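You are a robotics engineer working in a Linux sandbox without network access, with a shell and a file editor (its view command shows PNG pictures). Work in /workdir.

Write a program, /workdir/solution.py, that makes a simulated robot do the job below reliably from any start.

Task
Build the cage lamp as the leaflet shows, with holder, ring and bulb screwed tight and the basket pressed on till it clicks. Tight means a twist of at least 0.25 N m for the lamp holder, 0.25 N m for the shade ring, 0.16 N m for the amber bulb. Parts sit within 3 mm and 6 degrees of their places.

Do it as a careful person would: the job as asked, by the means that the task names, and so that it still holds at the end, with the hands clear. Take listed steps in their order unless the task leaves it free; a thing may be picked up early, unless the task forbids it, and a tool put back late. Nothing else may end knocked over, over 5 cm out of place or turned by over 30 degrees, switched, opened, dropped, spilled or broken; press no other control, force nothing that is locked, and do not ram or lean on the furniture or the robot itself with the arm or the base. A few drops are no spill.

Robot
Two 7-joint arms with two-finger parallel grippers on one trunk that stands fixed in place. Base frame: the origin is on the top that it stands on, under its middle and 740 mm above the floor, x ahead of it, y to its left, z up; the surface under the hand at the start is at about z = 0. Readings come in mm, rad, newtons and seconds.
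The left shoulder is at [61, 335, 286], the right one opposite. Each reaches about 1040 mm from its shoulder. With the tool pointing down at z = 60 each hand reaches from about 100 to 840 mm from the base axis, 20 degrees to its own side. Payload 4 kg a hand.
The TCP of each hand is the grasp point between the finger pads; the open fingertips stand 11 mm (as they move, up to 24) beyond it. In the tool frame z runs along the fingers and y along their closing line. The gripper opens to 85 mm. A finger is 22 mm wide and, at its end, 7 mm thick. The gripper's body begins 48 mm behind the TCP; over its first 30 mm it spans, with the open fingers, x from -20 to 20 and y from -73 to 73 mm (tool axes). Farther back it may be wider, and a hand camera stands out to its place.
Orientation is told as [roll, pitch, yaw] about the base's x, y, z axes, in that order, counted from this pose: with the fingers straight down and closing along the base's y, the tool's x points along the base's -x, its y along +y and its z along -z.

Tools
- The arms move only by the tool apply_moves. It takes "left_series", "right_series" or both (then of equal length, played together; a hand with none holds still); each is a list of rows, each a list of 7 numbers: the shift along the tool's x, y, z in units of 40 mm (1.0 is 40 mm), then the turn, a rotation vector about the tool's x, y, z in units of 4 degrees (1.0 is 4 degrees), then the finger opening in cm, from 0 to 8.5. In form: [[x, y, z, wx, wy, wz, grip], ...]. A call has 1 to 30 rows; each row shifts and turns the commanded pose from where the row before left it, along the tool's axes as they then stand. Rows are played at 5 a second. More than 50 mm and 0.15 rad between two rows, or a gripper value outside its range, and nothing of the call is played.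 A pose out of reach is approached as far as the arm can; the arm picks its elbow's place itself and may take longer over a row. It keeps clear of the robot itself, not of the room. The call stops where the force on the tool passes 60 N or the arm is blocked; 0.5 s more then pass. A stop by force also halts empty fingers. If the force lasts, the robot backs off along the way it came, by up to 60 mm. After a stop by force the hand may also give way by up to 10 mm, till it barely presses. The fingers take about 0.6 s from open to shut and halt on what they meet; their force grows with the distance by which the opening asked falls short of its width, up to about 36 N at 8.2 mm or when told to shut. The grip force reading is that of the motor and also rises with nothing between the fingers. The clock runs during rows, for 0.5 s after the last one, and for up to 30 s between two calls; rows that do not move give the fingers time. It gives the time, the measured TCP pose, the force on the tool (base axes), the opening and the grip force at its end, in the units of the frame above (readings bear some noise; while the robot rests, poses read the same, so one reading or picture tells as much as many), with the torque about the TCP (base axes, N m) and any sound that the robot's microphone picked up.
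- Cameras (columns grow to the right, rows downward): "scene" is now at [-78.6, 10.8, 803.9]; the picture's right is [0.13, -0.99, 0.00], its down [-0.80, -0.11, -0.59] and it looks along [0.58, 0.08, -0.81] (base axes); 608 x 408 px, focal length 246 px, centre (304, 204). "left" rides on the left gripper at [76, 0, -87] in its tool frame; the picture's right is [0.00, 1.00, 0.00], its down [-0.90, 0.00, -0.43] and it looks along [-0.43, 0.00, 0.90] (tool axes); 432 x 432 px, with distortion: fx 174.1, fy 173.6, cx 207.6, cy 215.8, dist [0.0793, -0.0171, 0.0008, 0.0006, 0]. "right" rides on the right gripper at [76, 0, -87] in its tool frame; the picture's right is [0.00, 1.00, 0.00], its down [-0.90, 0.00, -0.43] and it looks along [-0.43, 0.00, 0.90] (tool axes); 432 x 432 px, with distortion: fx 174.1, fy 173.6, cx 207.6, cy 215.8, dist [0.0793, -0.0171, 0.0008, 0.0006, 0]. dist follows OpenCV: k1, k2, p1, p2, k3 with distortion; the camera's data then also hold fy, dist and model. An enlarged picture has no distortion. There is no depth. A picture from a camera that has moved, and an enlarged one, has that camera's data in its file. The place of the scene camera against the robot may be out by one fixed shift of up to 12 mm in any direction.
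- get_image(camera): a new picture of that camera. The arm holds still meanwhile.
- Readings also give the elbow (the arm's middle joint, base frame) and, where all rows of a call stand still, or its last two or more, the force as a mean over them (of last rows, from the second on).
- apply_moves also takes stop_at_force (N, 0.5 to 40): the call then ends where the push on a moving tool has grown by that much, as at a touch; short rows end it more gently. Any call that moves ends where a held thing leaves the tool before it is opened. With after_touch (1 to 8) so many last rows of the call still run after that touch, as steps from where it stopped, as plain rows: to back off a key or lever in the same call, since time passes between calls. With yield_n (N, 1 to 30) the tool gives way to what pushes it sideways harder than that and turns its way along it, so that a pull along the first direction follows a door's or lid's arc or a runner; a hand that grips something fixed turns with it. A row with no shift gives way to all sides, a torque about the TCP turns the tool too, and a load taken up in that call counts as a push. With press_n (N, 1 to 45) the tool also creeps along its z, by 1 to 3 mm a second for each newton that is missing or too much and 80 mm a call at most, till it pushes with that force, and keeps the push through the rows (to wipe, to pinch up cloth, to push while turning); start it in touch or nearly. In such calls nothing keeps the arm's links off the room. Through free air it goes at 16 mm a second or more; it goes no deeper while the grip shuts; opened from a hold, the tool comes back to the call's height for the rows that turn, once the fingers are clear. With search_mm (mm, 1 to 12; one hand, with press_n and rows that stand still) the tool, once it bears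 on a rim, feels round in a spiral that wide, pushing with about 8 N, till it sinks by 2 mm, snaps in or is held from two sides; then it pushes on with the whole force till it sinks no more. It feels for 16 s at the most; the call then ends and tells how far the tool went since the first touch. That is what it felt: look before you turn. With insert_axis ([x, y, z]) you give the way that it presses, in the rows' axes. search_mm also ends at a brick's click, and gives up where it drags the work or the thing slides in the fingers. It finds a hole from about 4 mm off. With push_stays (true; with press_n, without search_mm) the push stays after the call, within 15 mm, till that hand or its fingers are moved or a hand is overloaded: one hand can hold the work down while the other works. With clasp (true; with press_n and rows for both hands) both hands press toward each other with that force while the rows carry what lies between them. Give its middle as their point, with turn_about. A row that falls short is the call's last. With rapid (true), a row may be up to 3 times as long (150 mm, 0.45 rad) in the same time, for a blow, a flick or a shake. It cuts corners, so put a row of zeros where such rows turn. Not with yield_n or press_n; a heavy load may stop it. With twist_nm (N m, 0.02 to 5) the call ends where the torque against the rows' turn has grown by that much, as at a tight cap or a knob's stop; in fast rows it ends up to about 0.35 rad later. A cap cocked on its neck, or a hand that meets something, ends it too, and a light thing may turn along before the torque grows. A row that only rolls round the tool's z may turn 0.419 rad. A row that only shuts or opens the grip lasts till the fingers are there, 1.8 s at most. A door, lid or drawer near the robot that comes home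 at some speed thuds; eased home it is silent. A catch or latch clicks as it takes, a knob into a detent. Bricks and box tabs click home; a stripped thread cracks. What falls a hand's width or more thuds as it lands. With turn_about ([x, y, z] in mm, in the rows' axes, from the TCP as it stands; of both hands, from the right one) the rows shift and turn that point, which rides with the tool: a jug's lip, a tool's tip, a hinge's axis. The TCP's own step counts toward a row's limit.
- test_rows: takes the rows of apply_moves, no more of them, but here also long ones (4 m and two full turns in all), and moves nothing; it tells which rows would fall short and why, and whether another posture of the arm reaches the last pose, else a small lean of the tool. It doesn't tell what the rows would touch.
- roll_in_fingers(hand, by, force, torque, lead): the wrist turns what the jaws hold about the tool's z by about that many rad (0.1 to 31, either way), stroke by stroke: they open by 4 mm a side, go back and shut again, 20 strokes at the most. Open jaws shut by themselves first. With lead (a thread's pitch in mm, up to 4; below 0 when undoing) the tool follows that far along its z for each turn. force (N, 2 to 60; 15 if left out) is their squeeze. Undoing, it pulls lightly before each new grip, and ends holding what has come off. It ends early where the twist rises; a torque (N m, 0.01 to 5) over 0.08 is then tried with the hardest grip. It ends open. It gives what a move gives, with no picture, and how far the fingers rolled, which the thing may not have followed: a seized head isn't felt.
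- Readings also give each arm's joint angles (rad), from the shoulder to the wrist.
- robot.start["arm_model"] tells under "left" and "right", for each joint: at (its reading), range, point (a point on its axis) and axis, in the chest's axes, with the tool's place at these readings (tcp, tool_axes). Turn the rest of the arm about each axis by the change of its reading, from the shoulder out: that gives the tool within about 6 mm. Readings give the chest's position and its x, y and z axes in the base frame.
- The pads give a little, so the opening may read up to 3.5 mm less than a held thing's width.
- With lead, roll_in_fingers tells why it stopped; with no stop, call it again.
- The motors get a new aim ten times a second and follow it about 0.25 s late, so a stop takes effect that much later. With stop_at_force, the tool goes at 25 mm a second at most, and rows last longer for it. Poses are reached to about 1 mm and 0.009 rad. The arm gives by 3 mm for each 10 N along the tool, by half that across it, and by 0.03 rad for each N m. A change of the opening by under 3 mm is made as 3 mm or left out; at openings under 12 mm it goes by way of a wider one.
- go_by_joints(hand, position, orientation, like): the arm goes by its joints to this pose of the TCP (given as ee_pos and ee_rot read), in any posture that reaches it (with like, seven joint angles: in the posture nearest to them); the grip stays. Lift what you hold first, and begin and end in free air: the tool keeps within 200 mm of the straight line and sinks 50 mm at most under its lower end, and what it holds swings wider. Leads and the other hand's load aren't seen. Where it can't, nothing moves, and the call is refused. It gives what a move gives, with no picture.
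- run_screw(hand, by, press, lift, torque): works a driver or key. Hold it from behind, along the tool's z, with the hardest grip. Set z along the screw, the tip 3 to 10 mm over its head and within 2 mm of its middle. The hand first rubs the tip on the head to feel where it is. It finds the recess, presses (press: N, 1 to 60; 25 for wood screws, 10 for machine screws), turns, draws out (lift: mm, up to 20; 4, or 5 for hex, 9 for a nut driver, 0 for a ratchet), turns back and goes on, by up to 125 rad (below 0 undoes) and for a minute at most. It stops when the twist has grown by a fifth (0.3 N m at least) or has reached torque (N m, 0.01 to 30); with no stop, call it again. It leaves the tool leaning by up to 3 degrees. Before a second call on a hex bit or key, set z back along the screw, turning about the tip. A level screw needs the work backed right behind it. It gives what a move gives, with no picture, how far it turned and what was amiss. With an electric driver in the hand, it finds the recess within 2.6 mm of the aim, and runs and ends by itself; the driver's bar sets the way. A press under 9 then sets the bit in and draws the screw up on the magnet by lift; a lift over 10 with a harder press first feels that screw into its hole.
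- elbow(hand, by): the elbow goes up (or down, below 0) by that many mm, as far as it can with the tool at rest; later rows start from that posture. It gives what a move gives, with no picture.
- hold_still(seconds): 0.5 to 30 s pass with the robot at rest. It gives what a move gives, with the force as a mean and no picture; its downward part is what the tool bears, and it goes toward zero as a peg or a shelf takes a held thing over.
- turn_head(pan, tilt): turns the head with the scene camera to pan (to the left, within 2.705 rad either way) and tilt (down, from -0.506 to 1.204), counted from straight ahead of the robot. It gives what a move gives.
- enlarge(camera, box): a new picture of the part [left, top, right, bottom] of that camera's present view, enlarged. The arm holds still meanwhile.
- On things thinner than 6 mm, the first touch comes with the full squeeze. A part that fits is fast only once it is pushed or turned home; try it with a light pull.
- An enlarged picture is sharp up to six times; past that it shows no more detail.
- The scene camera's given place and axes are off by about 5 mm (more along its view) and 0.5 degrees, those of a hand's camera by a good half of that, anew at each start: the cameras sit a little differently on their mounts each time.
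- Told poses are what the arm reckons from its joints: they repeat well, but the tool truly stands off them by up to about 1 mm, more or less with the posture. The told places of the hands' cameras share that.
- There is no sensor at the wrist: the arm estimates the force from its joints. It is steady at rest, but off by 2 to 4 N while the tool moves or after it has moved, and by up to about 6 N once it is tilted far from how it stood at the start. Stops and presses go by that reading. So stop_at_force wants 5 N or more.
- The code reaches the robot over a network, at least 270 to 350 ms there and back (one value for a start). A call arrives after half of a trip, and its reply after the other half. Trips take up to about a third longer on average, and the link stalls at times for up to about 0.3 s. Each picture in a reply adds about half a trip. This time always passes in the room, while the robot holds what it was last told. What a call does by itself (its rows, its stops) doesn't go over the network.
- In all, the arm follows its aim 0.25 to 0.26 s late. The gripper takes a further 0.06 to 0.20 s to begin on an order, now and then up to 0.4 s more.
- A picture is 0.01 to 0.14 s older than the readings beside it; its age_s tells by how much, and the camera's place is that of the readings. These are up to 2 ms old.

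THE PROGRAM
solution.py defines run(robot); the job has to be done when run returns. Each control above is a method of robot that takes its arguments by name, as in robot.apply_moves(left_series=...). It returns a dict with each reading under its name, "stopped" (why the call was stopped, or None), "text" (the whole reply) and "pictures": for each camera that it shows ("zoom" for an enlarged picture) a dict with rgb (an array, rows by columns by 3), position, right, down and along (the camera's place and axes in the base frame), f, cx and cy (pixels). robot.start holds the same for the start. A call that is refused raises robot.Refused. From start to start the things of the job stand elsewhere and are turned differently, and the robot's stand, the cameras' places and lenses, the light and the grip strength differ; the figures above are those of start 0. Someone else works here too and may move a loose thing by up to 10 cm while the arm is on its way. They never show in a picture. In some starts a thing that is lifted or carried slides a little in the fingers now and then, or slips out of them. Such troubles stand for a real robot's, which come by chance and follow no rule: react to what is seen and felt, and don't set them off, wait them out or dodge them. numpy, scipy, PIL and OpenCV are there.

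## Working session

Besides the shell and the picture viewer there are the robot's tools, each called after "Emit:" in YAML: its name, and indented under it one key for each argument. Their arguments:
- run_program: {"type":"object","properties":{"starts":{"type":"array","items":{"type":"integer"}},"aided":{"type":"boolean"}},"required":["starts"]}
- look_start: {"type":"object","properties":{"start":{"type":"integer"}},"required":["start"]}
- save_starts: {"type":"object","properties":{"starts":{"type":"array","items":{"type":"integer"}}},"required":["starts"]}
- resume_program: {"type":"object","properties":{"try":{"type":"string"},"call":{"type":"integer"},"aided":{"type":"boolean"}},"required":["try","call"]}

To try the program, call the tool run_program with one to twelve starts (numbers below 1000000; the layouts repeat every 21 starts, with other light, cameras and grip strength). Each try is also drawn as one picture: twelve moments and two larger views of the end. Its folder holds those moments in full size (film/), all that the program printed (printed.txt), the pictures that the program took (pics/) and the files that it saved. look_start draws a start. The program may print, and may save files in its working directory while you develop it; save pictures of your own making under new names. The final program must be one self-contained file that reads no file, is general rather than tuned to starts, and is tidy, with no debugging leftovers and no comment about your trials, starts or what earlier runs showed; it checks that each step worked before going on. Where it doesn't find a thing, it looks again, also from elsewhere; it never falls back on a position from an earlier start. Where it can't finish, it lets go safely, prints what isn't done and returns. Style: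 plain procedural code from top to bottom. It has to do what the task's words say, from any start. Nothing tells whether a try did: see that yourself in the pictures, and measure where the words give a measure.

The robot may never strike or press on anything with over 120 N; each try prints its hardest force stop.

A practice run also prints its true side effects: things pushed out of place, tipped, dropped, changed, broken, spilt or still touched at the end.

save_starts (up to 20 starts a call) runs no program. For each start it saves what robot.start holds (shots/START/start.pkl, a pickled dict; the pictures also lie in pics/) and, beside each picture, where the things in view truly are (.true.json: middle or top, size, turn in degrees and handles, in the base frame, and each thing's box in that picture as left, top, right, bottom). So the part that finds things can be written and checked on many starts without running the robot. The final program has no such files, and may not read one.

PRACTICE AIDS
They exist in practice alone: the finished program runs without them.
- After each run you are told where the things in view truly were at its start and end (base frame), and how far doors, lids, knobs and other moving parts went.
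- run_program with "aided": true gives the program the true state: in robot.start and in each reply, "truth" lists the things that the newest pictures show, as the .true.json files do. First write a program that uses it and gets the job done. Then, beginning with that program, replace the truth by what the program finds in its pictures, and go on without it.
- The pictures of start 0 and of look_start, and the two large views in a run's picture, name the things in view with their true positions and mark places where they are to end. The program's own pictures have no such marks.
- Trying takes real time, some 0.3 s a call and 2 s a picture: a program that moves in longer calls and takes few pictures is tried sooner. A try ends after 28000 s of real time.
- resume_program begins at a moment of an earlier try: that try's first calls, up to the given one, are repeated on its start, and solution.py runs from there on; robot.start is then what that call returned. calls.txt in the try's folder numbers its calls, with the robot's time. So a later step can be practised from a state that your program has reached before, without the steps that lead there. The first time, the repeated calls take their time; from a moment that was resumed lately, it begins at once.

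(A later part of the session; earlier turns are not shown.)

```bash
cd /workdir; cat dev/p1.py dev/p3.py
```

```text
"""Build the cage lamp: stem, cup, holder, crown, ring, bulb and basket, in that order.

Lengths are in mm and angles in rad. A pose is a pair (origin, axes) in the base frame; a part's origin is the
middle of its underside, its z is its axis and its x points along a spoke (on the lamp: toward a screw).
"""
import cv2
import numpy as np
from scipy.optimize import least_squares
from scipy.spatial.transform import Rotation as Rot

HANDS = ("left", "right")
UP = np.array([0.0, 0.0, 1.0])
DOWN_TOOL = np.diag([-1.0, 1.0, -1.0])
CAMERA_AT = np.array([76.0, 0.0, -87.0])
BOARD_TOP = 9.0
MIDDLE = np.array([480.0, 0.0, 0.0])  # of the part of the top that the arms reach
NEAREST = 100.0  # nothing of the job lies nearer to the robot's own front than this x
BACK = 90.0  # how far behind a grip the hand stands to look, and draws back to
CRUISE = 125.0  # the height above which longer ways pass over any loose part, wherever it may have been put
BLACK, WHITE, BRASS, AMBER, WOOD = range(5)

# The turned things, each as closed outlines of (radius, height) with their material.
PROFILES = {
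    "lamp": [(BLACK, [(0, 20), (55, 20), (55, 39.5), (52.5, 42), (0, 42)]),
             (WHITE, [(0, 42), (4.9, 42), (4.9, 87), (4.1, 90), (0, 90)])],
    "stem": [(BRASS, [(6.6, 0), (10, 0), (10, 36), (6.6, 36), (5.5, 33.6), (5.5, 2.4)])],
    "cup": [(BLACK, [(5.5, 0), (26, 0), (26, 23), (23.4, 23), (22.5, 3), (5.5, 3)])],
    "holder": [(WHITE, [(5, 0), (17.5, 0), (19.5, 2), (19.5, 27.2), (27.6, 27.2), (27.6, 29.3), (19.2, 29.3),
                        (20.2, 32), (20.2, 54.2), (18.5, 58.3), (15, 58.3), (13.8, 56), (13.8, 34.6), (0, 34.6),
                        (0, 10), (5, 10)]),
               (BRASS, [(13.7, 37), (14.6, 37), (14.6, 55.5), (13.7, 55.5)])],
    "crown": [(BLACK, [(20.8, 0), (36.1, 0), (36.1, 2.1), (20.8, 2.1)]),
              (BLACK, [(86.3, 27.5), (88.8, 27.5), (88.8, 42.9), (86.3, 42.9)])],
    "ring": [(BRASS, [(21.7, 0), (27, 0), (27, 13), (21.7, 13), (20.4, 10.1), (20.4, 2.9)])],
    "bulb": [(BRASS, [(0, 0), (5, 0), (12.6, 7.6), (12.6, 26.6), (0, 26.6)]),
             (AMBER, [(0, 26.6), (12.6, 26.6), (14.1, 35.8), (22.6, 55.9), (22.6, 82), (19.1, 90.9), (11.2, 96.9),
                      (0, 99)])],
    "basket": [(BLACK, [(89.5, 0), (93.2, 0), (93.2, 11.8), (85, 11.8), (85, 8), (89.5, 8)]),
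               (BLACK, [(68, 82), (68, 84), (67, 85), (65, 85), (64, 84), (64, 82), (65, 81), (67, 81)]),
               (BRASS, [(0, 81), (12, 81), (12, 102), (10, 104), (0, 104)])],
    "peg": [(BRASS, [(0, 0), (3.5, 0), (3.5, 12), (0, 12)])],
    "nest": [(WOOD, [(14.5, 0), (22.5, 0), (22.5, 18), (14.5, 18)])],
}
# The path of each of the six wire spokes.
SPOKES = {"crown": [(36, 2), (62, 5), (87, 29)], "basket": [(90, 11), (95, 45), (66, 83), (12, 85)]}
# The flat-sided things, as half their width and their corners (y, z) seen from the side.
BLOCKS = {
    "lamp": (80, [(-80, 0), (80, 0), (80, 20), (-80, 20)]),
    "board": (120, [(-160, 0), (160, 0), (160, 9), (-160, 9)]),
    "leaflet": (220, [(-110, 0), (110, 0), (70, 275), (45, 275)]),
}
# The tilts in degrees at which a loose part rests on a level top, and those at which it may lean on something.
FLAT_RESTS = {"lamp": (0,), "stem": (0, 90), "cup": (0, 90, 180), "holder": (0, 71, 107, 180), "crown": (0, 180),
              "ring": (0,), "bulb": (90,), "basket": (0, 162)}
LEANING_RESTS = {"stem": (50,), "cup": (18,), "ring": (14,), "bulb": (75, 105, 0), "basket": (90,)}

# How a part is held: its width there, the spot (y, z) between the pads, and how far the fingertips may go past it.
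GRIPS = {"stem": (20, (0, 24), (11, 6, 1)), "cup": (52, (0, 14), (11, 7, 3)), "holder": (40, (0, 47), (11, 6, 1)),
         "crown": (3, (87.5, 38), (10, 6)), "ring": (54, (0, 9), (7, 4.5, 2)), "bulb": (45, (0, 69), (11, 6, 1)),
         "basket": (24, (0, 99), (8, 5))}
# Other grips, by which a part that is hemmed in can be brought to a free place, or one that is upside down be lifted.
SPARE_GRIPS = {"cup": [(6, (23.1, 18), (8, 5))], "holder": [(39, (0, 13), (9, 5))], "ring": [(10, (22.1, 9), (6, 3))],
               "bulb": [(45, (0, 86), (8,)), (25, (0, 16), (9, 5, 2))],
               "crown": [(3, (87.5, 34), (5,), (180,))], "basket": [(4, (91.3, 3), (4,), (180,))]}
# The parts in the leaflet's order, with the height of the underside where each may first meet the lamp on its way
# down, where it comes to rest, and where it is in the end.
STEPS = {"stem": (90, 42, 42), "cup": (90, 78, 78), "holder": (101, 86, 82), "crown": (140, 111.5, 111.5),
         "ring": (140, 122, 114.3), "bulb": (140, 129.5, 118.6), "basket": (156, 149.5, 148)}
# The threads: turns to the seat, the height of the fingertips, a twist (N m) above that of the free thread, and by how
# much in sum the readings have to pass that twist before the part counts as tight.
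THREADS = {"holder": (4, 122, 0.22, 1.8), "ring": (3, 122, 0.25, 0.55), "bulb": (3, 178, 0.3, 0.5)}

W = {}


class Trouble(Exception):
    """A step did not work."""


# ---------------------------------------------------------------- geometry

def unit(v):
    v = np.asarray(v, float)
    return v / np.maximum(np.linalg.norm(v, axis=-1, keepdims=True), 1e-9)


def turn(vector):
    return Rot.from_rotvec(vector).as_matrix()


def about_z(angle):
    return turn(UP * angle)


def angle_between(A, B):
    return Rot.from_matrix(A.T @ B).magnitude()


def is_near(a, b, shift, angle):
    return np.linalg.norm(a[0] - b[0]) < shift and angle_between(a[1], b[1]) < angle


def compose(a, b):
    return a[0] + a[1] @ b[0], a[1] @ b[1]


def inverse(pose):
    return -pose[0] @ pose[1], pose[1].T


def place(pose, points):
    return pose[0] + np.asarray(points, float) @ pose[1].T


def local(pose, points):
    return (points - pose[0]) @ pose[1]


def tilt(pose):
    return np.arccos(np.clip(pose[1][2, 2], -1, 1))


def heading(pose):
    return np.arctan2(pose[1][1, 0], pose[1][0, 0])


def grid(centre, reach, pitch):
    """Points of a level square grid within reach of the centre."""
    steps = np.arange(-int(reach / pitch), int(reach / pitch) + 1) * pitch
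    x, y = [a.ravel() for a in np.meshgrid(steps, steps)]
    return (centre + np.c_[x, y, 0 * x])[np.hypot(x, y) <= reach + 1e-6]


def along(corners, pitch):
    """Evenly spaced points on the line through the corners."""
    corners = np.asarray(corners, float)
    return np.vstack([np.linspace(a, b, int(np.ceil(np.linalg.norm(b - a) / pitch)) + 1)
                      for a, b in zip(corners, corners[1:])])


def make_shape(outlines, wires):
    """Tables over (radius, height), in quarter mm: material, distance to the thing, and that with its spokes."""
    loops = [np.array(loop, float) for _, loop in outlines]
    corners = np.vstack(loops)
    radius, height = corners.max(0)
    paint = np.zeros((int(height + 80) * 4, int(radius + 50) * 4), np.uint8)
    for (material, _), loop in zip(outlines, loops):
        loop = np.where(loop[:, :1] == 0, loop - [2, 0], loop)
        cv2.fillPoly(paint, [np.round((loop + [0, 40]) * 4).astype(np.int32)], material + 1)
    bulk = paint.copy()
    for wire in wires:
        cv2.polylines(bulk, [np.round((np.array(wire) + [0, 40]) * 4).astype(np.int32)], False, 1, 16)
    outside, inside, around = [cv2.distanceTransform(mask.astype(np.uint8), cv2.DIST_L2, 5) / 4
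                               for mask in (paint == 0, paint > 0, bulk == 0)]
    middle = (height + corners[:, 1].min()) / 2
    return dict(outlines=outlines, wires=wires, loops=loops, corners=corners, paint=paint, middle=UP * middle,
                skin=outside - np.maximum(inside - 0.25, 0), bulk=around - inside,
                size=np.linalg.norm(corners - [0, middle], axis=1).max())


def moved(outlines, rise):
    return [(material, np.add(loop, [0, rise])) for material, loop in outlines]


def lookup(table, points):
    """A shape's table at points in the shape's frame; past the table's rim the rest of the way is added."""
    r, z = np.hypot(points[..., 0], points[..., 1]) * 4, (points[..., 2] + 40) * 4
    col, row = np.minimum(r, table.shape[1] - 1), np.clip(z, 0, table.shape[0] - 1)
    return table[(row + 0.5).astype(int), (col + 0.5).astype(int)] + np.hypot(r - col, z - row) / 4


def kind(name):
    return name.split()[-1]


def middle(name, pose):
    return place(pose, W["shapes"][kind(name)]["middle"]) if kind(name) in W["shapes"] else pose[0]


def lowest(name, pose):
    """The height of a turned thing's lowest point."""
    corners = W["shapes"][name]["corners"]
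    return pose[0][2] + (corners[:, 1] * np.cos(tilt(pose)) - corners[:, 0] * np.sin(tilt(pose))).min()


def distance(name, pose, points):
    """How far the points are from a thing."""
    inner = local(pose, points)
    far = np.full(points.shape[:-1], np.inf)
    if kind(name) in W["shapes"]:
        far = lookup(W["shapes"][kind(name)]["bulk"], inner)
    if kind(name) in BLOCKS:
        half, side = BLOCKS[kind(name)]
        normals = unit((np.roll(side, -1, 0) - side)[:, ::-1] * [1, -1])
        across = (inner[..., 1:] @ normals.T - (normals * side).sum(1)).max(-1)
        far = np.minimum(far, np.maximum(across, np.abs(inner[..., 0]) - half))
    return far


def past_edge(board, points):
    """How far points lie outside a board, seen from above; below zero on it."""
    return (np.abs(local(board, points)[..., :2]) - [120, 160]).max(-1)


def finger_reach(width):
    """How far the fingertips stand beyond the TCP at an opening."""
    return np.sqrt(56.7 ** 2 - (width / 2 - 5.5) ** 2) - 32


def hand_blocks(width):
    """The hand as blocks of eight corners in the tool frame: eight for the fingers, then palm, camera and wrist."""
    tip, y = finger_reach(width), width / 2
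    finger = [(tip, -11, 11, y, y + 7), (tip - 12, -11, 11, y, y + 12), (tip - 38, -11, 11, y, y + 14),
              (tip - 55, -20, 20, y - 4, y + 31), (-94, -20, 20, 0, 66)]
    pairs = [(a, b, side) for side in (1, -1) for a, b in zip(finger, finger[1:])]
    pairs.append(((-51, -20, 20, -36, 36), (-98, -36, 36, -36, 36), 1))
    for front, back, *span in ((-80, -126, -52, 107, -21, 21), (-126, -182, -42, 85, -45, 45),
                               (-182, -310, -42, 42, -42, 42)):
        pairs.append(((front, *span), (back, *span), 1))
    return np.array([[(x, side * y, z) for z, x0, x1, y0, y1 in (a, b) for x in (x0, x1) for y in (y0, y1)]
                     for a, b, side in pairs])


# ---------------------------------------------------------------- readings

def call(control, **args):
    try:
        reply = getattr(W["robot"], control)(**args)
    except W["robot"].Refused as refusal:
        raise Trouble(f"the robot refused a call ({refusal})") from refusal
    if "left_ee_pos" in reply:
        W["now"] = reply
    return reply


def tool(hand):
    return (np.array(W["now"][hand + "_ee_pos"], float),
            Rot.from_euler("xyz", W["now"][hand + "_ee_rot"]).as_matrix() @ DOWN_TOOL)


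def joints(hand):
    return np.array(W["now"][hand + "_joint angles"], float)


def opening(hand):
    return W["now"][hand + "_gripper_width"]


# ---------------------------------------------------------------- planning

def chain(hand, q):
    """For each posture: the joints' places and axes, and the tool's place and axes."""
    arm, q = W["arm"][hand], np.atleast_2d(q)
    R, t = np.tile(np.eye(3), (len(q), 1, 1)), np.tile(arm["chest"], (len(q), 1))
    points, axes = np.zeros((2, len(q), 7, 3))
    for j in range(7):
        points[:, j], axes[:, j] = R @ arm["point"][j] + t, R @ arm["axis"][j]
        R = R @ turn(np.outer(q[:, j] - arm["at"][j], arm["axis"][j]))
        t = points[:, j] - R @ arm["point"][j]
    return points, axes, R @ arm["tcp"] + t, R @ arm["tool_axes"].T


def postures(hand, positions, frames, like=(0, 0.6, 0, 1.4, 0, 1.2, 0)):
    """Postures for tool poses, elbow up unless they are to be like another, and by how many mm each of them misses."""
    low, high = W["arm"][hand]["range"].T + np.array([[0.1, 0.1, 0.1, 0.2, 0.1, 0.06, 0.0]]) * [[1], [-0.4]]
    q = np.zeros((len(positions), 7)) + like
    for _ in range(30):
        points, axes, p, R = chain(hand, q)
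        error = np.hstack([(positions - p) / 300, frames[:, :, 2] - R[:, :, 2]])
        slopes = np.concatenate([np.cross(axes, p[:, None] - points) / 300, np.cross(axes, R[:, None, :, 2])], 2)
        slopes[:, 6] = 0
        miss = np.linalg.norm(error, axis=1, keepdims=True)
        damped = slopes.transpose(0, 2, 1) @ slopes + 2e-3 * np.eye(6)
        step = slopes @ np.linalg.solve(damped, (error * np.minimum(1, 0.4 / (miss + 1e-9)))[..., None])
        q = np.clip(q + step[..., 0], low, high)
    x, wanted = R[:, :, 0], frames[:, :, 0]
    q[:, 6] = np.arctan2((np.cross(x, wanted) * axes[:, 6]).sum(1), (x * wanted).sum(1))
    return q, 300 * miss[:, 0]


def hand_points(width):
    """Points on the hand's surface in the tool frame, closest together at the fingertips."""
    points = []
    for i, block in enumerate(hand_blocks(width)):
        pitch = (6, 9, 14, 22)[i % 4] if i < 8 else 28
        shares = [np.linspace(0, 1, int(np.ceil(np.linalg.norm(block[k] - block[0]) / pitch)) + 1) for k in (4, 2, 1)]
        cube = np.stack(np.meshgrid(*shares), -1).reshape(-1, 3)
        cube = cube[(cube % 1 == 0).any(1)]
        points.append(np.einsum("na,nb,nc,abcd->nd", *[np.c_[1 - s, s] for s in cube.T], block.reshape(2, 2, 2, 3)))
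    return np.vstack(points)


def gaps(points, skip=(), floor_bonus=0.0):
    """How far points are from the top and from all things, 40 mm at the most.

    The top and the boards count as floor_bonus lower, for fingertips that are meant to come close to them.
    """
    flat = points.reshape(-1, 3)
    gap = np.minimum(flat[:, 2] + floor_bonus, 40)
    for name, pose in W["poses"].items():
        if name not in skip:
            size = W["shapes"][kind(name)]["size"] + 40 if kind(name) not in BLOCKS else 400
            top = {"board": 50, "leaflet": 320}.get(kind(name), middle(name, pose)[2] + min(size, 170))
            near = np.flatnonzero(flat[:, 2] < top)
            near = near[np.abs(flat[near, :2] - middle(name, pose)[:2]).max(1) < size]
            raised = flat[near] + UP * (floor_bonus if kind(name) == "board" else 0)
            gap[near] = np.minimum(gap[near], distance(name, pose, raised))
    return gap.reshape(points.shape[:-1])


def hand_gaps(positions, frames, points, skip=(), floor_bonus=0.0):
    """For each tool pose, the least gap of the points that ride with the tool."""
    return np.concatenate([np.zeros(0)] + [
        gaps(positions[i:i + 300, None] + points @ frames[i:i + 300].transpose(0, 2, 1), skip, floor_bonus).min(1)
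        for i in range(0, len(positions), 300)])


def arm_points(hand, q):
    """Points along the middle of the upper arm, forearm and hand."""
    points, _, p, R = chain(hand, q)
    corners = np.stack([points[:, 1], points[:, 3], points[:, 5], p - 60 * R[:, :, 2]], 1)
< truncated lines 322-368 >
...ys, p, R = ways[keep], p[keep], R[keep]
    room, openings = np.full(len(p), -1.0), np.zeros(len(p))
    for play in (3.5, 5, 10):
        points = hand_points(width + 2 * play)
        gap = np.min([hand_gaps(p + shift, R, points, [name], 6) for shift in (0, -30 * R[:, :, 2], 30 * UP)], 0)
        gap = np.minimum(gap, play * 0.9) * (hand_gaps(p, R, points, [name]) > 0.5)
        openings[gap > room], room = width + 2 * play, np.maximum(gap, room)
    keep = room > 1
    keep[keep] = hand_gaps(p[keep] - BACK * R[keep, :, 2], R[keep], hand_points(width + 20), [name]) > 8
    ways, p, R, room, openings = ways[keep], p[keep], R[keep], room[keep], openings[keep]
    rated = []
    for hand in hands if len(p) else ():
        q, miss = postures(hand, np.vstack([p, p - BACK * R[:, :, 2], p + lift * UP]), np.vstack([R, R, R]))
        good = ((miss < 1) & (np.abs(q[:, 6]) < 2.85) & (arm_gaps(hand, q) > 0)).reshape(3, -1).all(0)
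        q = q.reshape(3, -1, 7)
        good &= np.ptp(q, axis=0).max(1) < 0.9
        cost = (6 / room + 0.3 * np.abs(q[1] - joints(hand)).max(1) + 1.5 * (1 + R[:, 2, 2]) + 6 * R[:, 2, 1] ** 2
                + 3 * ramp(q[:, :, 3].min(0), 0.7, 0.2) + 3 * ramp(np.abs(q[:, :, 5]).max(0), 1.75, 2.05)
                + 2 * ramp(np.abs(q[:, :, 5]).min(0), 0.3, 0.0) + ramp(np.abs(q[0, :, 6]), 2.4, 2.85))
        rated += [(cost[i], hand, ways[i], (p[i], R[i]), openings[i]) for i in np.flatnonzero(good)]
    return sorted(rated, key=lambda option: option[0])


def on_lamp(height):
    origin, axes = W["poses"]["lamp"]
    return origin + UP * height, axes


def goal_on_lamp(name, height):
    """The pose that a part is given on the lamp; the spokes of crown and basket are to be in line with the screws."""
    origin, axes = on_lamp(height)
    return origin, axes @ W["spokes"] if name in SPOKES else axes


def lamp_top():
    return W["shapes"]["lamp"]["corners"][:, 1].max()


def clear_height():
    """The height at which a part's underside passes over the lamp."""
    return max(lamp_top() + 25, CRUISE + 5)


def rate_on_lamp(hands, name, helds):
    rest = STEPS[name][1]
    return rate(hands, name, GRIPS[name][0], helds, turns(name, goal_on_lamp(name, rest)), clear_height() - rest)


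def may_go_on(name, width, lean):
    """Whether a part that is held where it is so wide, with this lean in degrees, can be put on the lamp."""
    return width == GRIPS[name][0] and lean <= (92 if name == "bulb" else 5)


def plan_take(name, grip_kind, shunned):
    """The best way to take a part by a grip: one that can put it on, else one that can stand it up, else any.

    Returns the hand, the tool's pose, the opening, the part's width and its pose in the hand; None if there is no way.
    """
    ways, width = holds(name, *grip_kind), grip_kind[0]
    options = rate(HANDS, name, width, [way[2] for way in ways], turns(name, W["poses"][name]))
    if not options:
        return None
    direct = sorted({option[2] for option in options if may_go_on(name, width, ways[option[2]][0])})
    later = {}
    for cost, hand, i, _, _ in rate_on_lamp(HANDS, name, [ways[i][2] for i in direct]):
        later.setdefault((hand, direct[i]), cost)
    points, totals = hand_points(width), []
    stands = [name != "bulb" and local(held, points)[:, 2].min() > 0.7 for _, _, held in ways]
    for cost, hand, i, pose, _ in options:
        cost += later.get((hand, i), 15 + (ways[i][0] / 25) ** 2 if stands[i] else 35 + ways[i][0] / 40)
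        cost += 8 * sum(is_near(old, pose, 15, 0.4) for old in shunned)
        totals.append(cost + ways[i][1] + (0 if hand == W["busy"] else 1.5))
    _, hand, i, pose, wide = options[np.argmin(totals)]
    return hand, pose, wide, width, ways[i][2]


def plan_look(point, away, shunned=()):
    """A hand and a free tool pose from which its camera looks at a point from about that far away."""
    frames = np.array([about_z(a) @ turn([0, lean, 0]) @ about_z(b) @ DOWN_TOOL for lean in (0, 0.35, 0.7)
                       for a in np.radians(np.arange(0, 360, 30 if lean else 360))
                       for b in np.radians(np.arange(0, 360, 45))])
    positions = point - frames @ (CAMERA_AT + unit([-0.25, 0, 1]) * away)
    free = hand_gaps(positions, frames, hand_points(85)) > 30
    stale = np.array([sum(angle_between(frame, old[1]) < 1.3 for old in shunned) for frame in frames])
    best = (np.inf, None, None)
    for hand in HANDS:
        q, miss = postures(hand, positions, frames)
        cost = 0.3 * np.abs(q - joints(hand)).max(1) + 4 * (1 + frames[:, 2, 2]) + (hand != W["busy"]) + 5 * stale
        cost[~free | (miss > 1) | (np.abs(q[:, 6]) > 2.85) | (arm_gaps(hand, q) < 10)] = np.inf
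        if cost.min() < best[0]:
            best = cost.min(), hand, (positions[cost.argmin()], frames[cost.argmin()])
    return best[1:]


def free_spots(hand, name):
    """Level places with room around them, well on the table and in easy reach of the hand."""
    flats = [(pose, BLOCKS[kind(other)]) for other, pose in W["poses"].items() if kind(other) in BLOCKS]
    corners = [place(pose, (x, y, 0))[:2] for pose, (half, side) in flats for x in (-half, half) for y, _ in side[:2]]
    table = cv2.convexHull(np.float32(corners + [(60, 400), (60, -400)]))
    shoulder, size = W["arm"][hand]["point"][1], W["shapes"][name]["size"]
    spots = grid(np.array([450.0, 0, 0]), 500, 20)
    spots = spots[[cv2.pointPolygonTest(table, tuple(spot[:2]), True) > size + 25 for spot in spots]]
    for other, pose in W["poses"].items():
        if kind(other) == "board":
            edge = past_edge(pose, spots)
            spots[edge < 0, 2] = BOARD_TOP
            spots = spots[np.abs(edge) > size + 8]
    room = np.min([distance(other, pose, spots + UP * rise) for other, pose in W["poses"].items()
                   for rise in (5, 40, 130) if other != name and kind(other) != "board"], 0) - size
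    worth = (np.minimum(room, 90) - 0.2 * np.abs(np.linalg.norm((spots - shoulder)[:, :2], axis=1) - 480)
             - 0.06 * np.linalg.norm(spots - tool(hand)[0], axis=1))
    q, miss = postures(hand, spots + 60 * UP, np.tile(DOWN_TOOL, (len(spots), 1, 1)))
    worth[(room < 20) | (miss > 1) | (arm_gaps(hand, q) < 20) | (q[:, 3] < 0.7)] = -np.inf
    chosen = []
    while len(chosen) < 5 and len(worth) and worth.max() > -np.inf:
        chosen.append(spots[worth.argmax()])
        worth[np.linalg.norm(spots - chosen[-1], axis=1) < 70] = -np.inf
    return chosen


def plan_rest(hand, name, held):
    """The tool's pose and opening with which to set a part down: standing if it can be, else lying."""
    lying = [lean for lean in FLAT_RESTS[name] if 0 < lean < 180]
    for leans in ([0] * (name != "bulb"), lying):
        for spot in free_spots(hand, name):
            targets = []
            for lean in leans:
                for bearing in range(0, 360, 20 if lean else 360):
                    axes = about_z(np.radians(bearing)) @ turn([0, np.radians(lean), 0])
                    origin = spot - axes @ W["shapes"][name]["middle"] * [1, 1, 0]
                    poses = turns(name, (origin - UP * lowest(name, (np.zeros(3), axes)), axes))
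                    targets += poses[::12] if lean else poses
            options = rate([hand], name, W["width"], [held], targets)
            if options:
                return options[0][3:]
    return None


def plan_hand_over(giver, name, held):
    """The lowest tool pose that has a part hang on its side, with its top toward the other hand and in its reach."""
    taker, helds = HANDS[giver == "left"], [way[2] for way in holds(name, *GRIPS[name], leans=(0,))]
    axes = turn([np.pi / 2 if taker == "right" else -np.pi / 2, 0, 0])
    axes = axes @ about_z(0 if (axes @ inverse(held)[0])[2] > 0 else np.pi)
    for height in (150, 230, 310, 400):
        targets = [(spot, axes) for spot in grid(MIDDLE + height * UP, 240, 80)]
        targets = [target for target in targets if gaps(rim_points(name, target)).min() > 35]
        for _, _, _, pose, _ in rate([giver], name, W["width"], [held], targets):
            if len(rate([taker], name, GRIPS[name][0], helds, turns(name, compose(pose, held)))) > len(helds):
                return pose
    raise Trouble(f"there is no room to turn the {name} over")


def plan_route(hand, pose):
    """Postures through which the arm gets to a tool pose without meeting anything."""
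    start, (goal, miss) = joints(hand), postures(hand, pose[0][None], pose[1][None])
    if miss[0] > 2:
        raise Trouble(f"the {hand} hand does not reach that far")
    points, skip = hand_points(max(opening(hand), 10))[::2], []
    if W["held"]:
        points, skip = np.vstack([points, rim_points(*W["held"])]), [W["held"][0]]
    here, goal = tool(hand), goal[0]
    routes = [[goal]]
    for rise in (0, 40, 90, 150, 220, 320):
        height = max(here[0][2], pose[0][2]) + rise
        vias = postures(hand, np.array([[*end[0][:2], height] for end in (here, pose)]), np.array([here[1], pose[1]]),
                        [start, goal])[0]
        vias[:, 6] = start[6], goal[6]
        routes += [[vias[0], goal], [vias[1], goal], [*vias, goal]]
    aside = np.r_[W["parked"][hand][:6], (start[6] + goal[6]) / 2]
    routes += [[route[0], aside, *route[1:]] for route in routes[3::3]]
    shortfalls = []
    for route in routes:
        q = along([start] + route, 0.06)
        _, _, p, R = chain(hand, q)
        gap = np.minimum(hand_gaps(p, R, points, skip), arm_gaps(hand, q) + 15)
        midway = np.minimum(*[np.linalg.norm(p[:, :2] - end[:2], axis=1) for end in (p[0], p[-1])]) > 70
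        low = (p[:, 2] + (R[:, 2] @ points.T).min(1) < CRUISE)[midway].any()
        shortfalls.append(max(min(15, gap[0] - 1, gap[-1] - 1) - gap.min(), 0) + low + 99 * (gap.min() < 0))
        if shortfalls[-1] == 0:
            break
    if min(shortfalls) > 9:
        raise Trouble(f"the {hand} hand has no free way")
    return routes[np.argmin(shortfalls)]


# ---------------------------------------------------------------- moving

def after_move(hand, reply):
    """Note where a stopped move left the hand, and give up what was being done if the part is gone."""
    if reply["stopped"]:
        W["aim"][hand] = tool(hand)
    if W["held"] and hand == W["busy"] and abs(opening(hand) - W["width"]) > min(6, 0.7 * W["width"]):
        name, held = W["held"]
        below = place(tool(hand), held[0]) * [1, 1, 0]
        below[2] = lamp_top() if np.linalg.norm(below - on_lamp(0)[0]) < 70 else 0
        W["held"], W["poses"][name], W["last"][name] = None, (below, np.eye(3)), below
        raise Trouble(f"the {name} slipped out of the fingers")
    return reply


def play(hand, poses, widths=None, **options):
    """Lead the tool through poses, one for each row."""
    rows, before = [], W["aim"][hand]
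    for pose, width in zip(poses, widths or [W["grip"][hand]] * len(poses)):
        shift, spin = compose(inverse(before), pose)
        rows.append([*map(float, shift / 40), *map(float, Rot.from_matrix(spin).as_rotvec(degrees=True) / 4),
                     float(width) / 10])
        before, W["grip"][hand] = pose, width
    W["aim"][hand] = before
    return after_move(hand, call("apply_moves", **{hand + "_series": rows}, **options))


def line(hand, position, axes=None, speed=100.0, **options):
    """Move the tool straight to a pose, easing in and out unless it is to stop at a touch."""
    start, frame = W["aim"][hand]
    spin = np.zeros(3) if axes is None else Rot.from_matrix(frame.T @ axes).as_rotvec()
    count = int(np.clip(np.ceil(5 * max(np.linalg.norm(position - start) / speed, np.linalg.norm(spin) / 0.3)), 1, 30))
    shares = np.arange(1, count + 1) / count
    if not options:
        shares = shares ** 2 * (3 - 2 * shares)
    return play(hand, [(start + (position - start) * s, frame @ turn(spin * s)) for s in shares], **options)


def feel(hand, position, force=7.0):
    """Move slowly toward a position; tells whether something was touched on the way."""
    return bool(line(hand, position, speed=25, stop_at_force=force)["stopped"])


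def grip(hand, width):
    if width != W["grip"][hand]:
        play(hand, [W["aim"][hand]], [min(width, 85)])


def swing(hand, q, pose=None, splits=3):
    """Go by the joints to a posture, in legs so short that the robot takes the planned way and no other."""
    _, _, path, frames = chain(hand, np.linspace(joints(hand), q, 9))
    pose, reply = pose or (path[-1], frames[-1]), None
    bulge = np.linalg.norm(path - np.linspace(path[0], path[-1], 9), axis=1).max()
    if not splits or (bulge < 170 and path[[0, -1], 2].min() - path[:, 2].min() < 40):
        try:
            reply = call("go_by_joints", hand=hand, position=pose[0].tolist(), like=q.tolist(),
                         orientation=Rot.from_matrix(pose[1] @ DOWN_TOOL).as_euler("xyz").tolist())
        except Trouble:
            if not splits:
                raise
    if reply is None:
        swing(hand, (joints(hand) + q) / 2, None, splits - 1)
        return swing(hand, q, pose, splits - 1)
    W["aim"][hand] = pose
    if after_move(hand, reply)["stopped"]:
        raise Trouble(f"the {hand} arm was stopped on its way")


def travel(hand, pose):
    """Bring a hand to a pose in free air, with the other one out of the way."""
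    if W["busy"] not in (None, hand):
        park()
    W["busy"] = hand
    *vias, goal = plan_route(hand, pose)
    for q in vias:
        swing(hand, q)
    swing(hand, goal, pose)


def go_over_lamp(heights, spin=0.0, hands=HANDS):
    """Bring a hand that reaches all these heights over the lamp to the first, pointing down; returns the hand."""
    frames = np.array([about_z(a) @ DOWN_TOOL for a in np.radians(np.arange(0, 360, 15))])
    for hand in sorted(hands, key=lambda hand: hand != W["busy"]):
        q, miss = postures(hand, np.array([on_lamp(height)[0] for height in heights]), frames[[0] * len(heights)])
        if miss.max() < 1 and arm_gaps(hand, q).min() > 0:
            rolls = postures(hand, np.tile(on_lamp(heights[0])[0], (len(frames), 1)), frames)[0][:, 6]
            wanted = joints(hand)[6] + spin
            wanted = (wanted + np.pi) % (2 * np.pi) - np.pi if spin else wanted
            travel(hand, (on_lamp(heights[0])[0], frames[np.abs(rolls - np.clip(wanted, -2.6, 2.6)).argmin()]))
            return hand
    raise Trouble("neither hand reaches over the lamp")


def parking_pose(hand):
    return np.array([300.0, 520.0 if hand == "left" else -520.0, 390.0]), about_z(np.pi) @ DOWN_TOOL


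def park():
    """Take the working hand up and aside."""
    if W["busy"]:
        travel(W["busy"], parking_pose(W["busy"]))
        W["busy"] = None


def back_off(hand):
    """Draw the hand back along its fingers, and take its pose anew now that nothing pushes it."""
    position, axes = W["aim"][hand]
    line(hand, position - BACK * axes[:, 2], speed=70)
    if np.linalg.norm(tool(hand)[0] - W["aim"][hand][0]) > 2:
        W["aim"][hand] = tool(hand)
```

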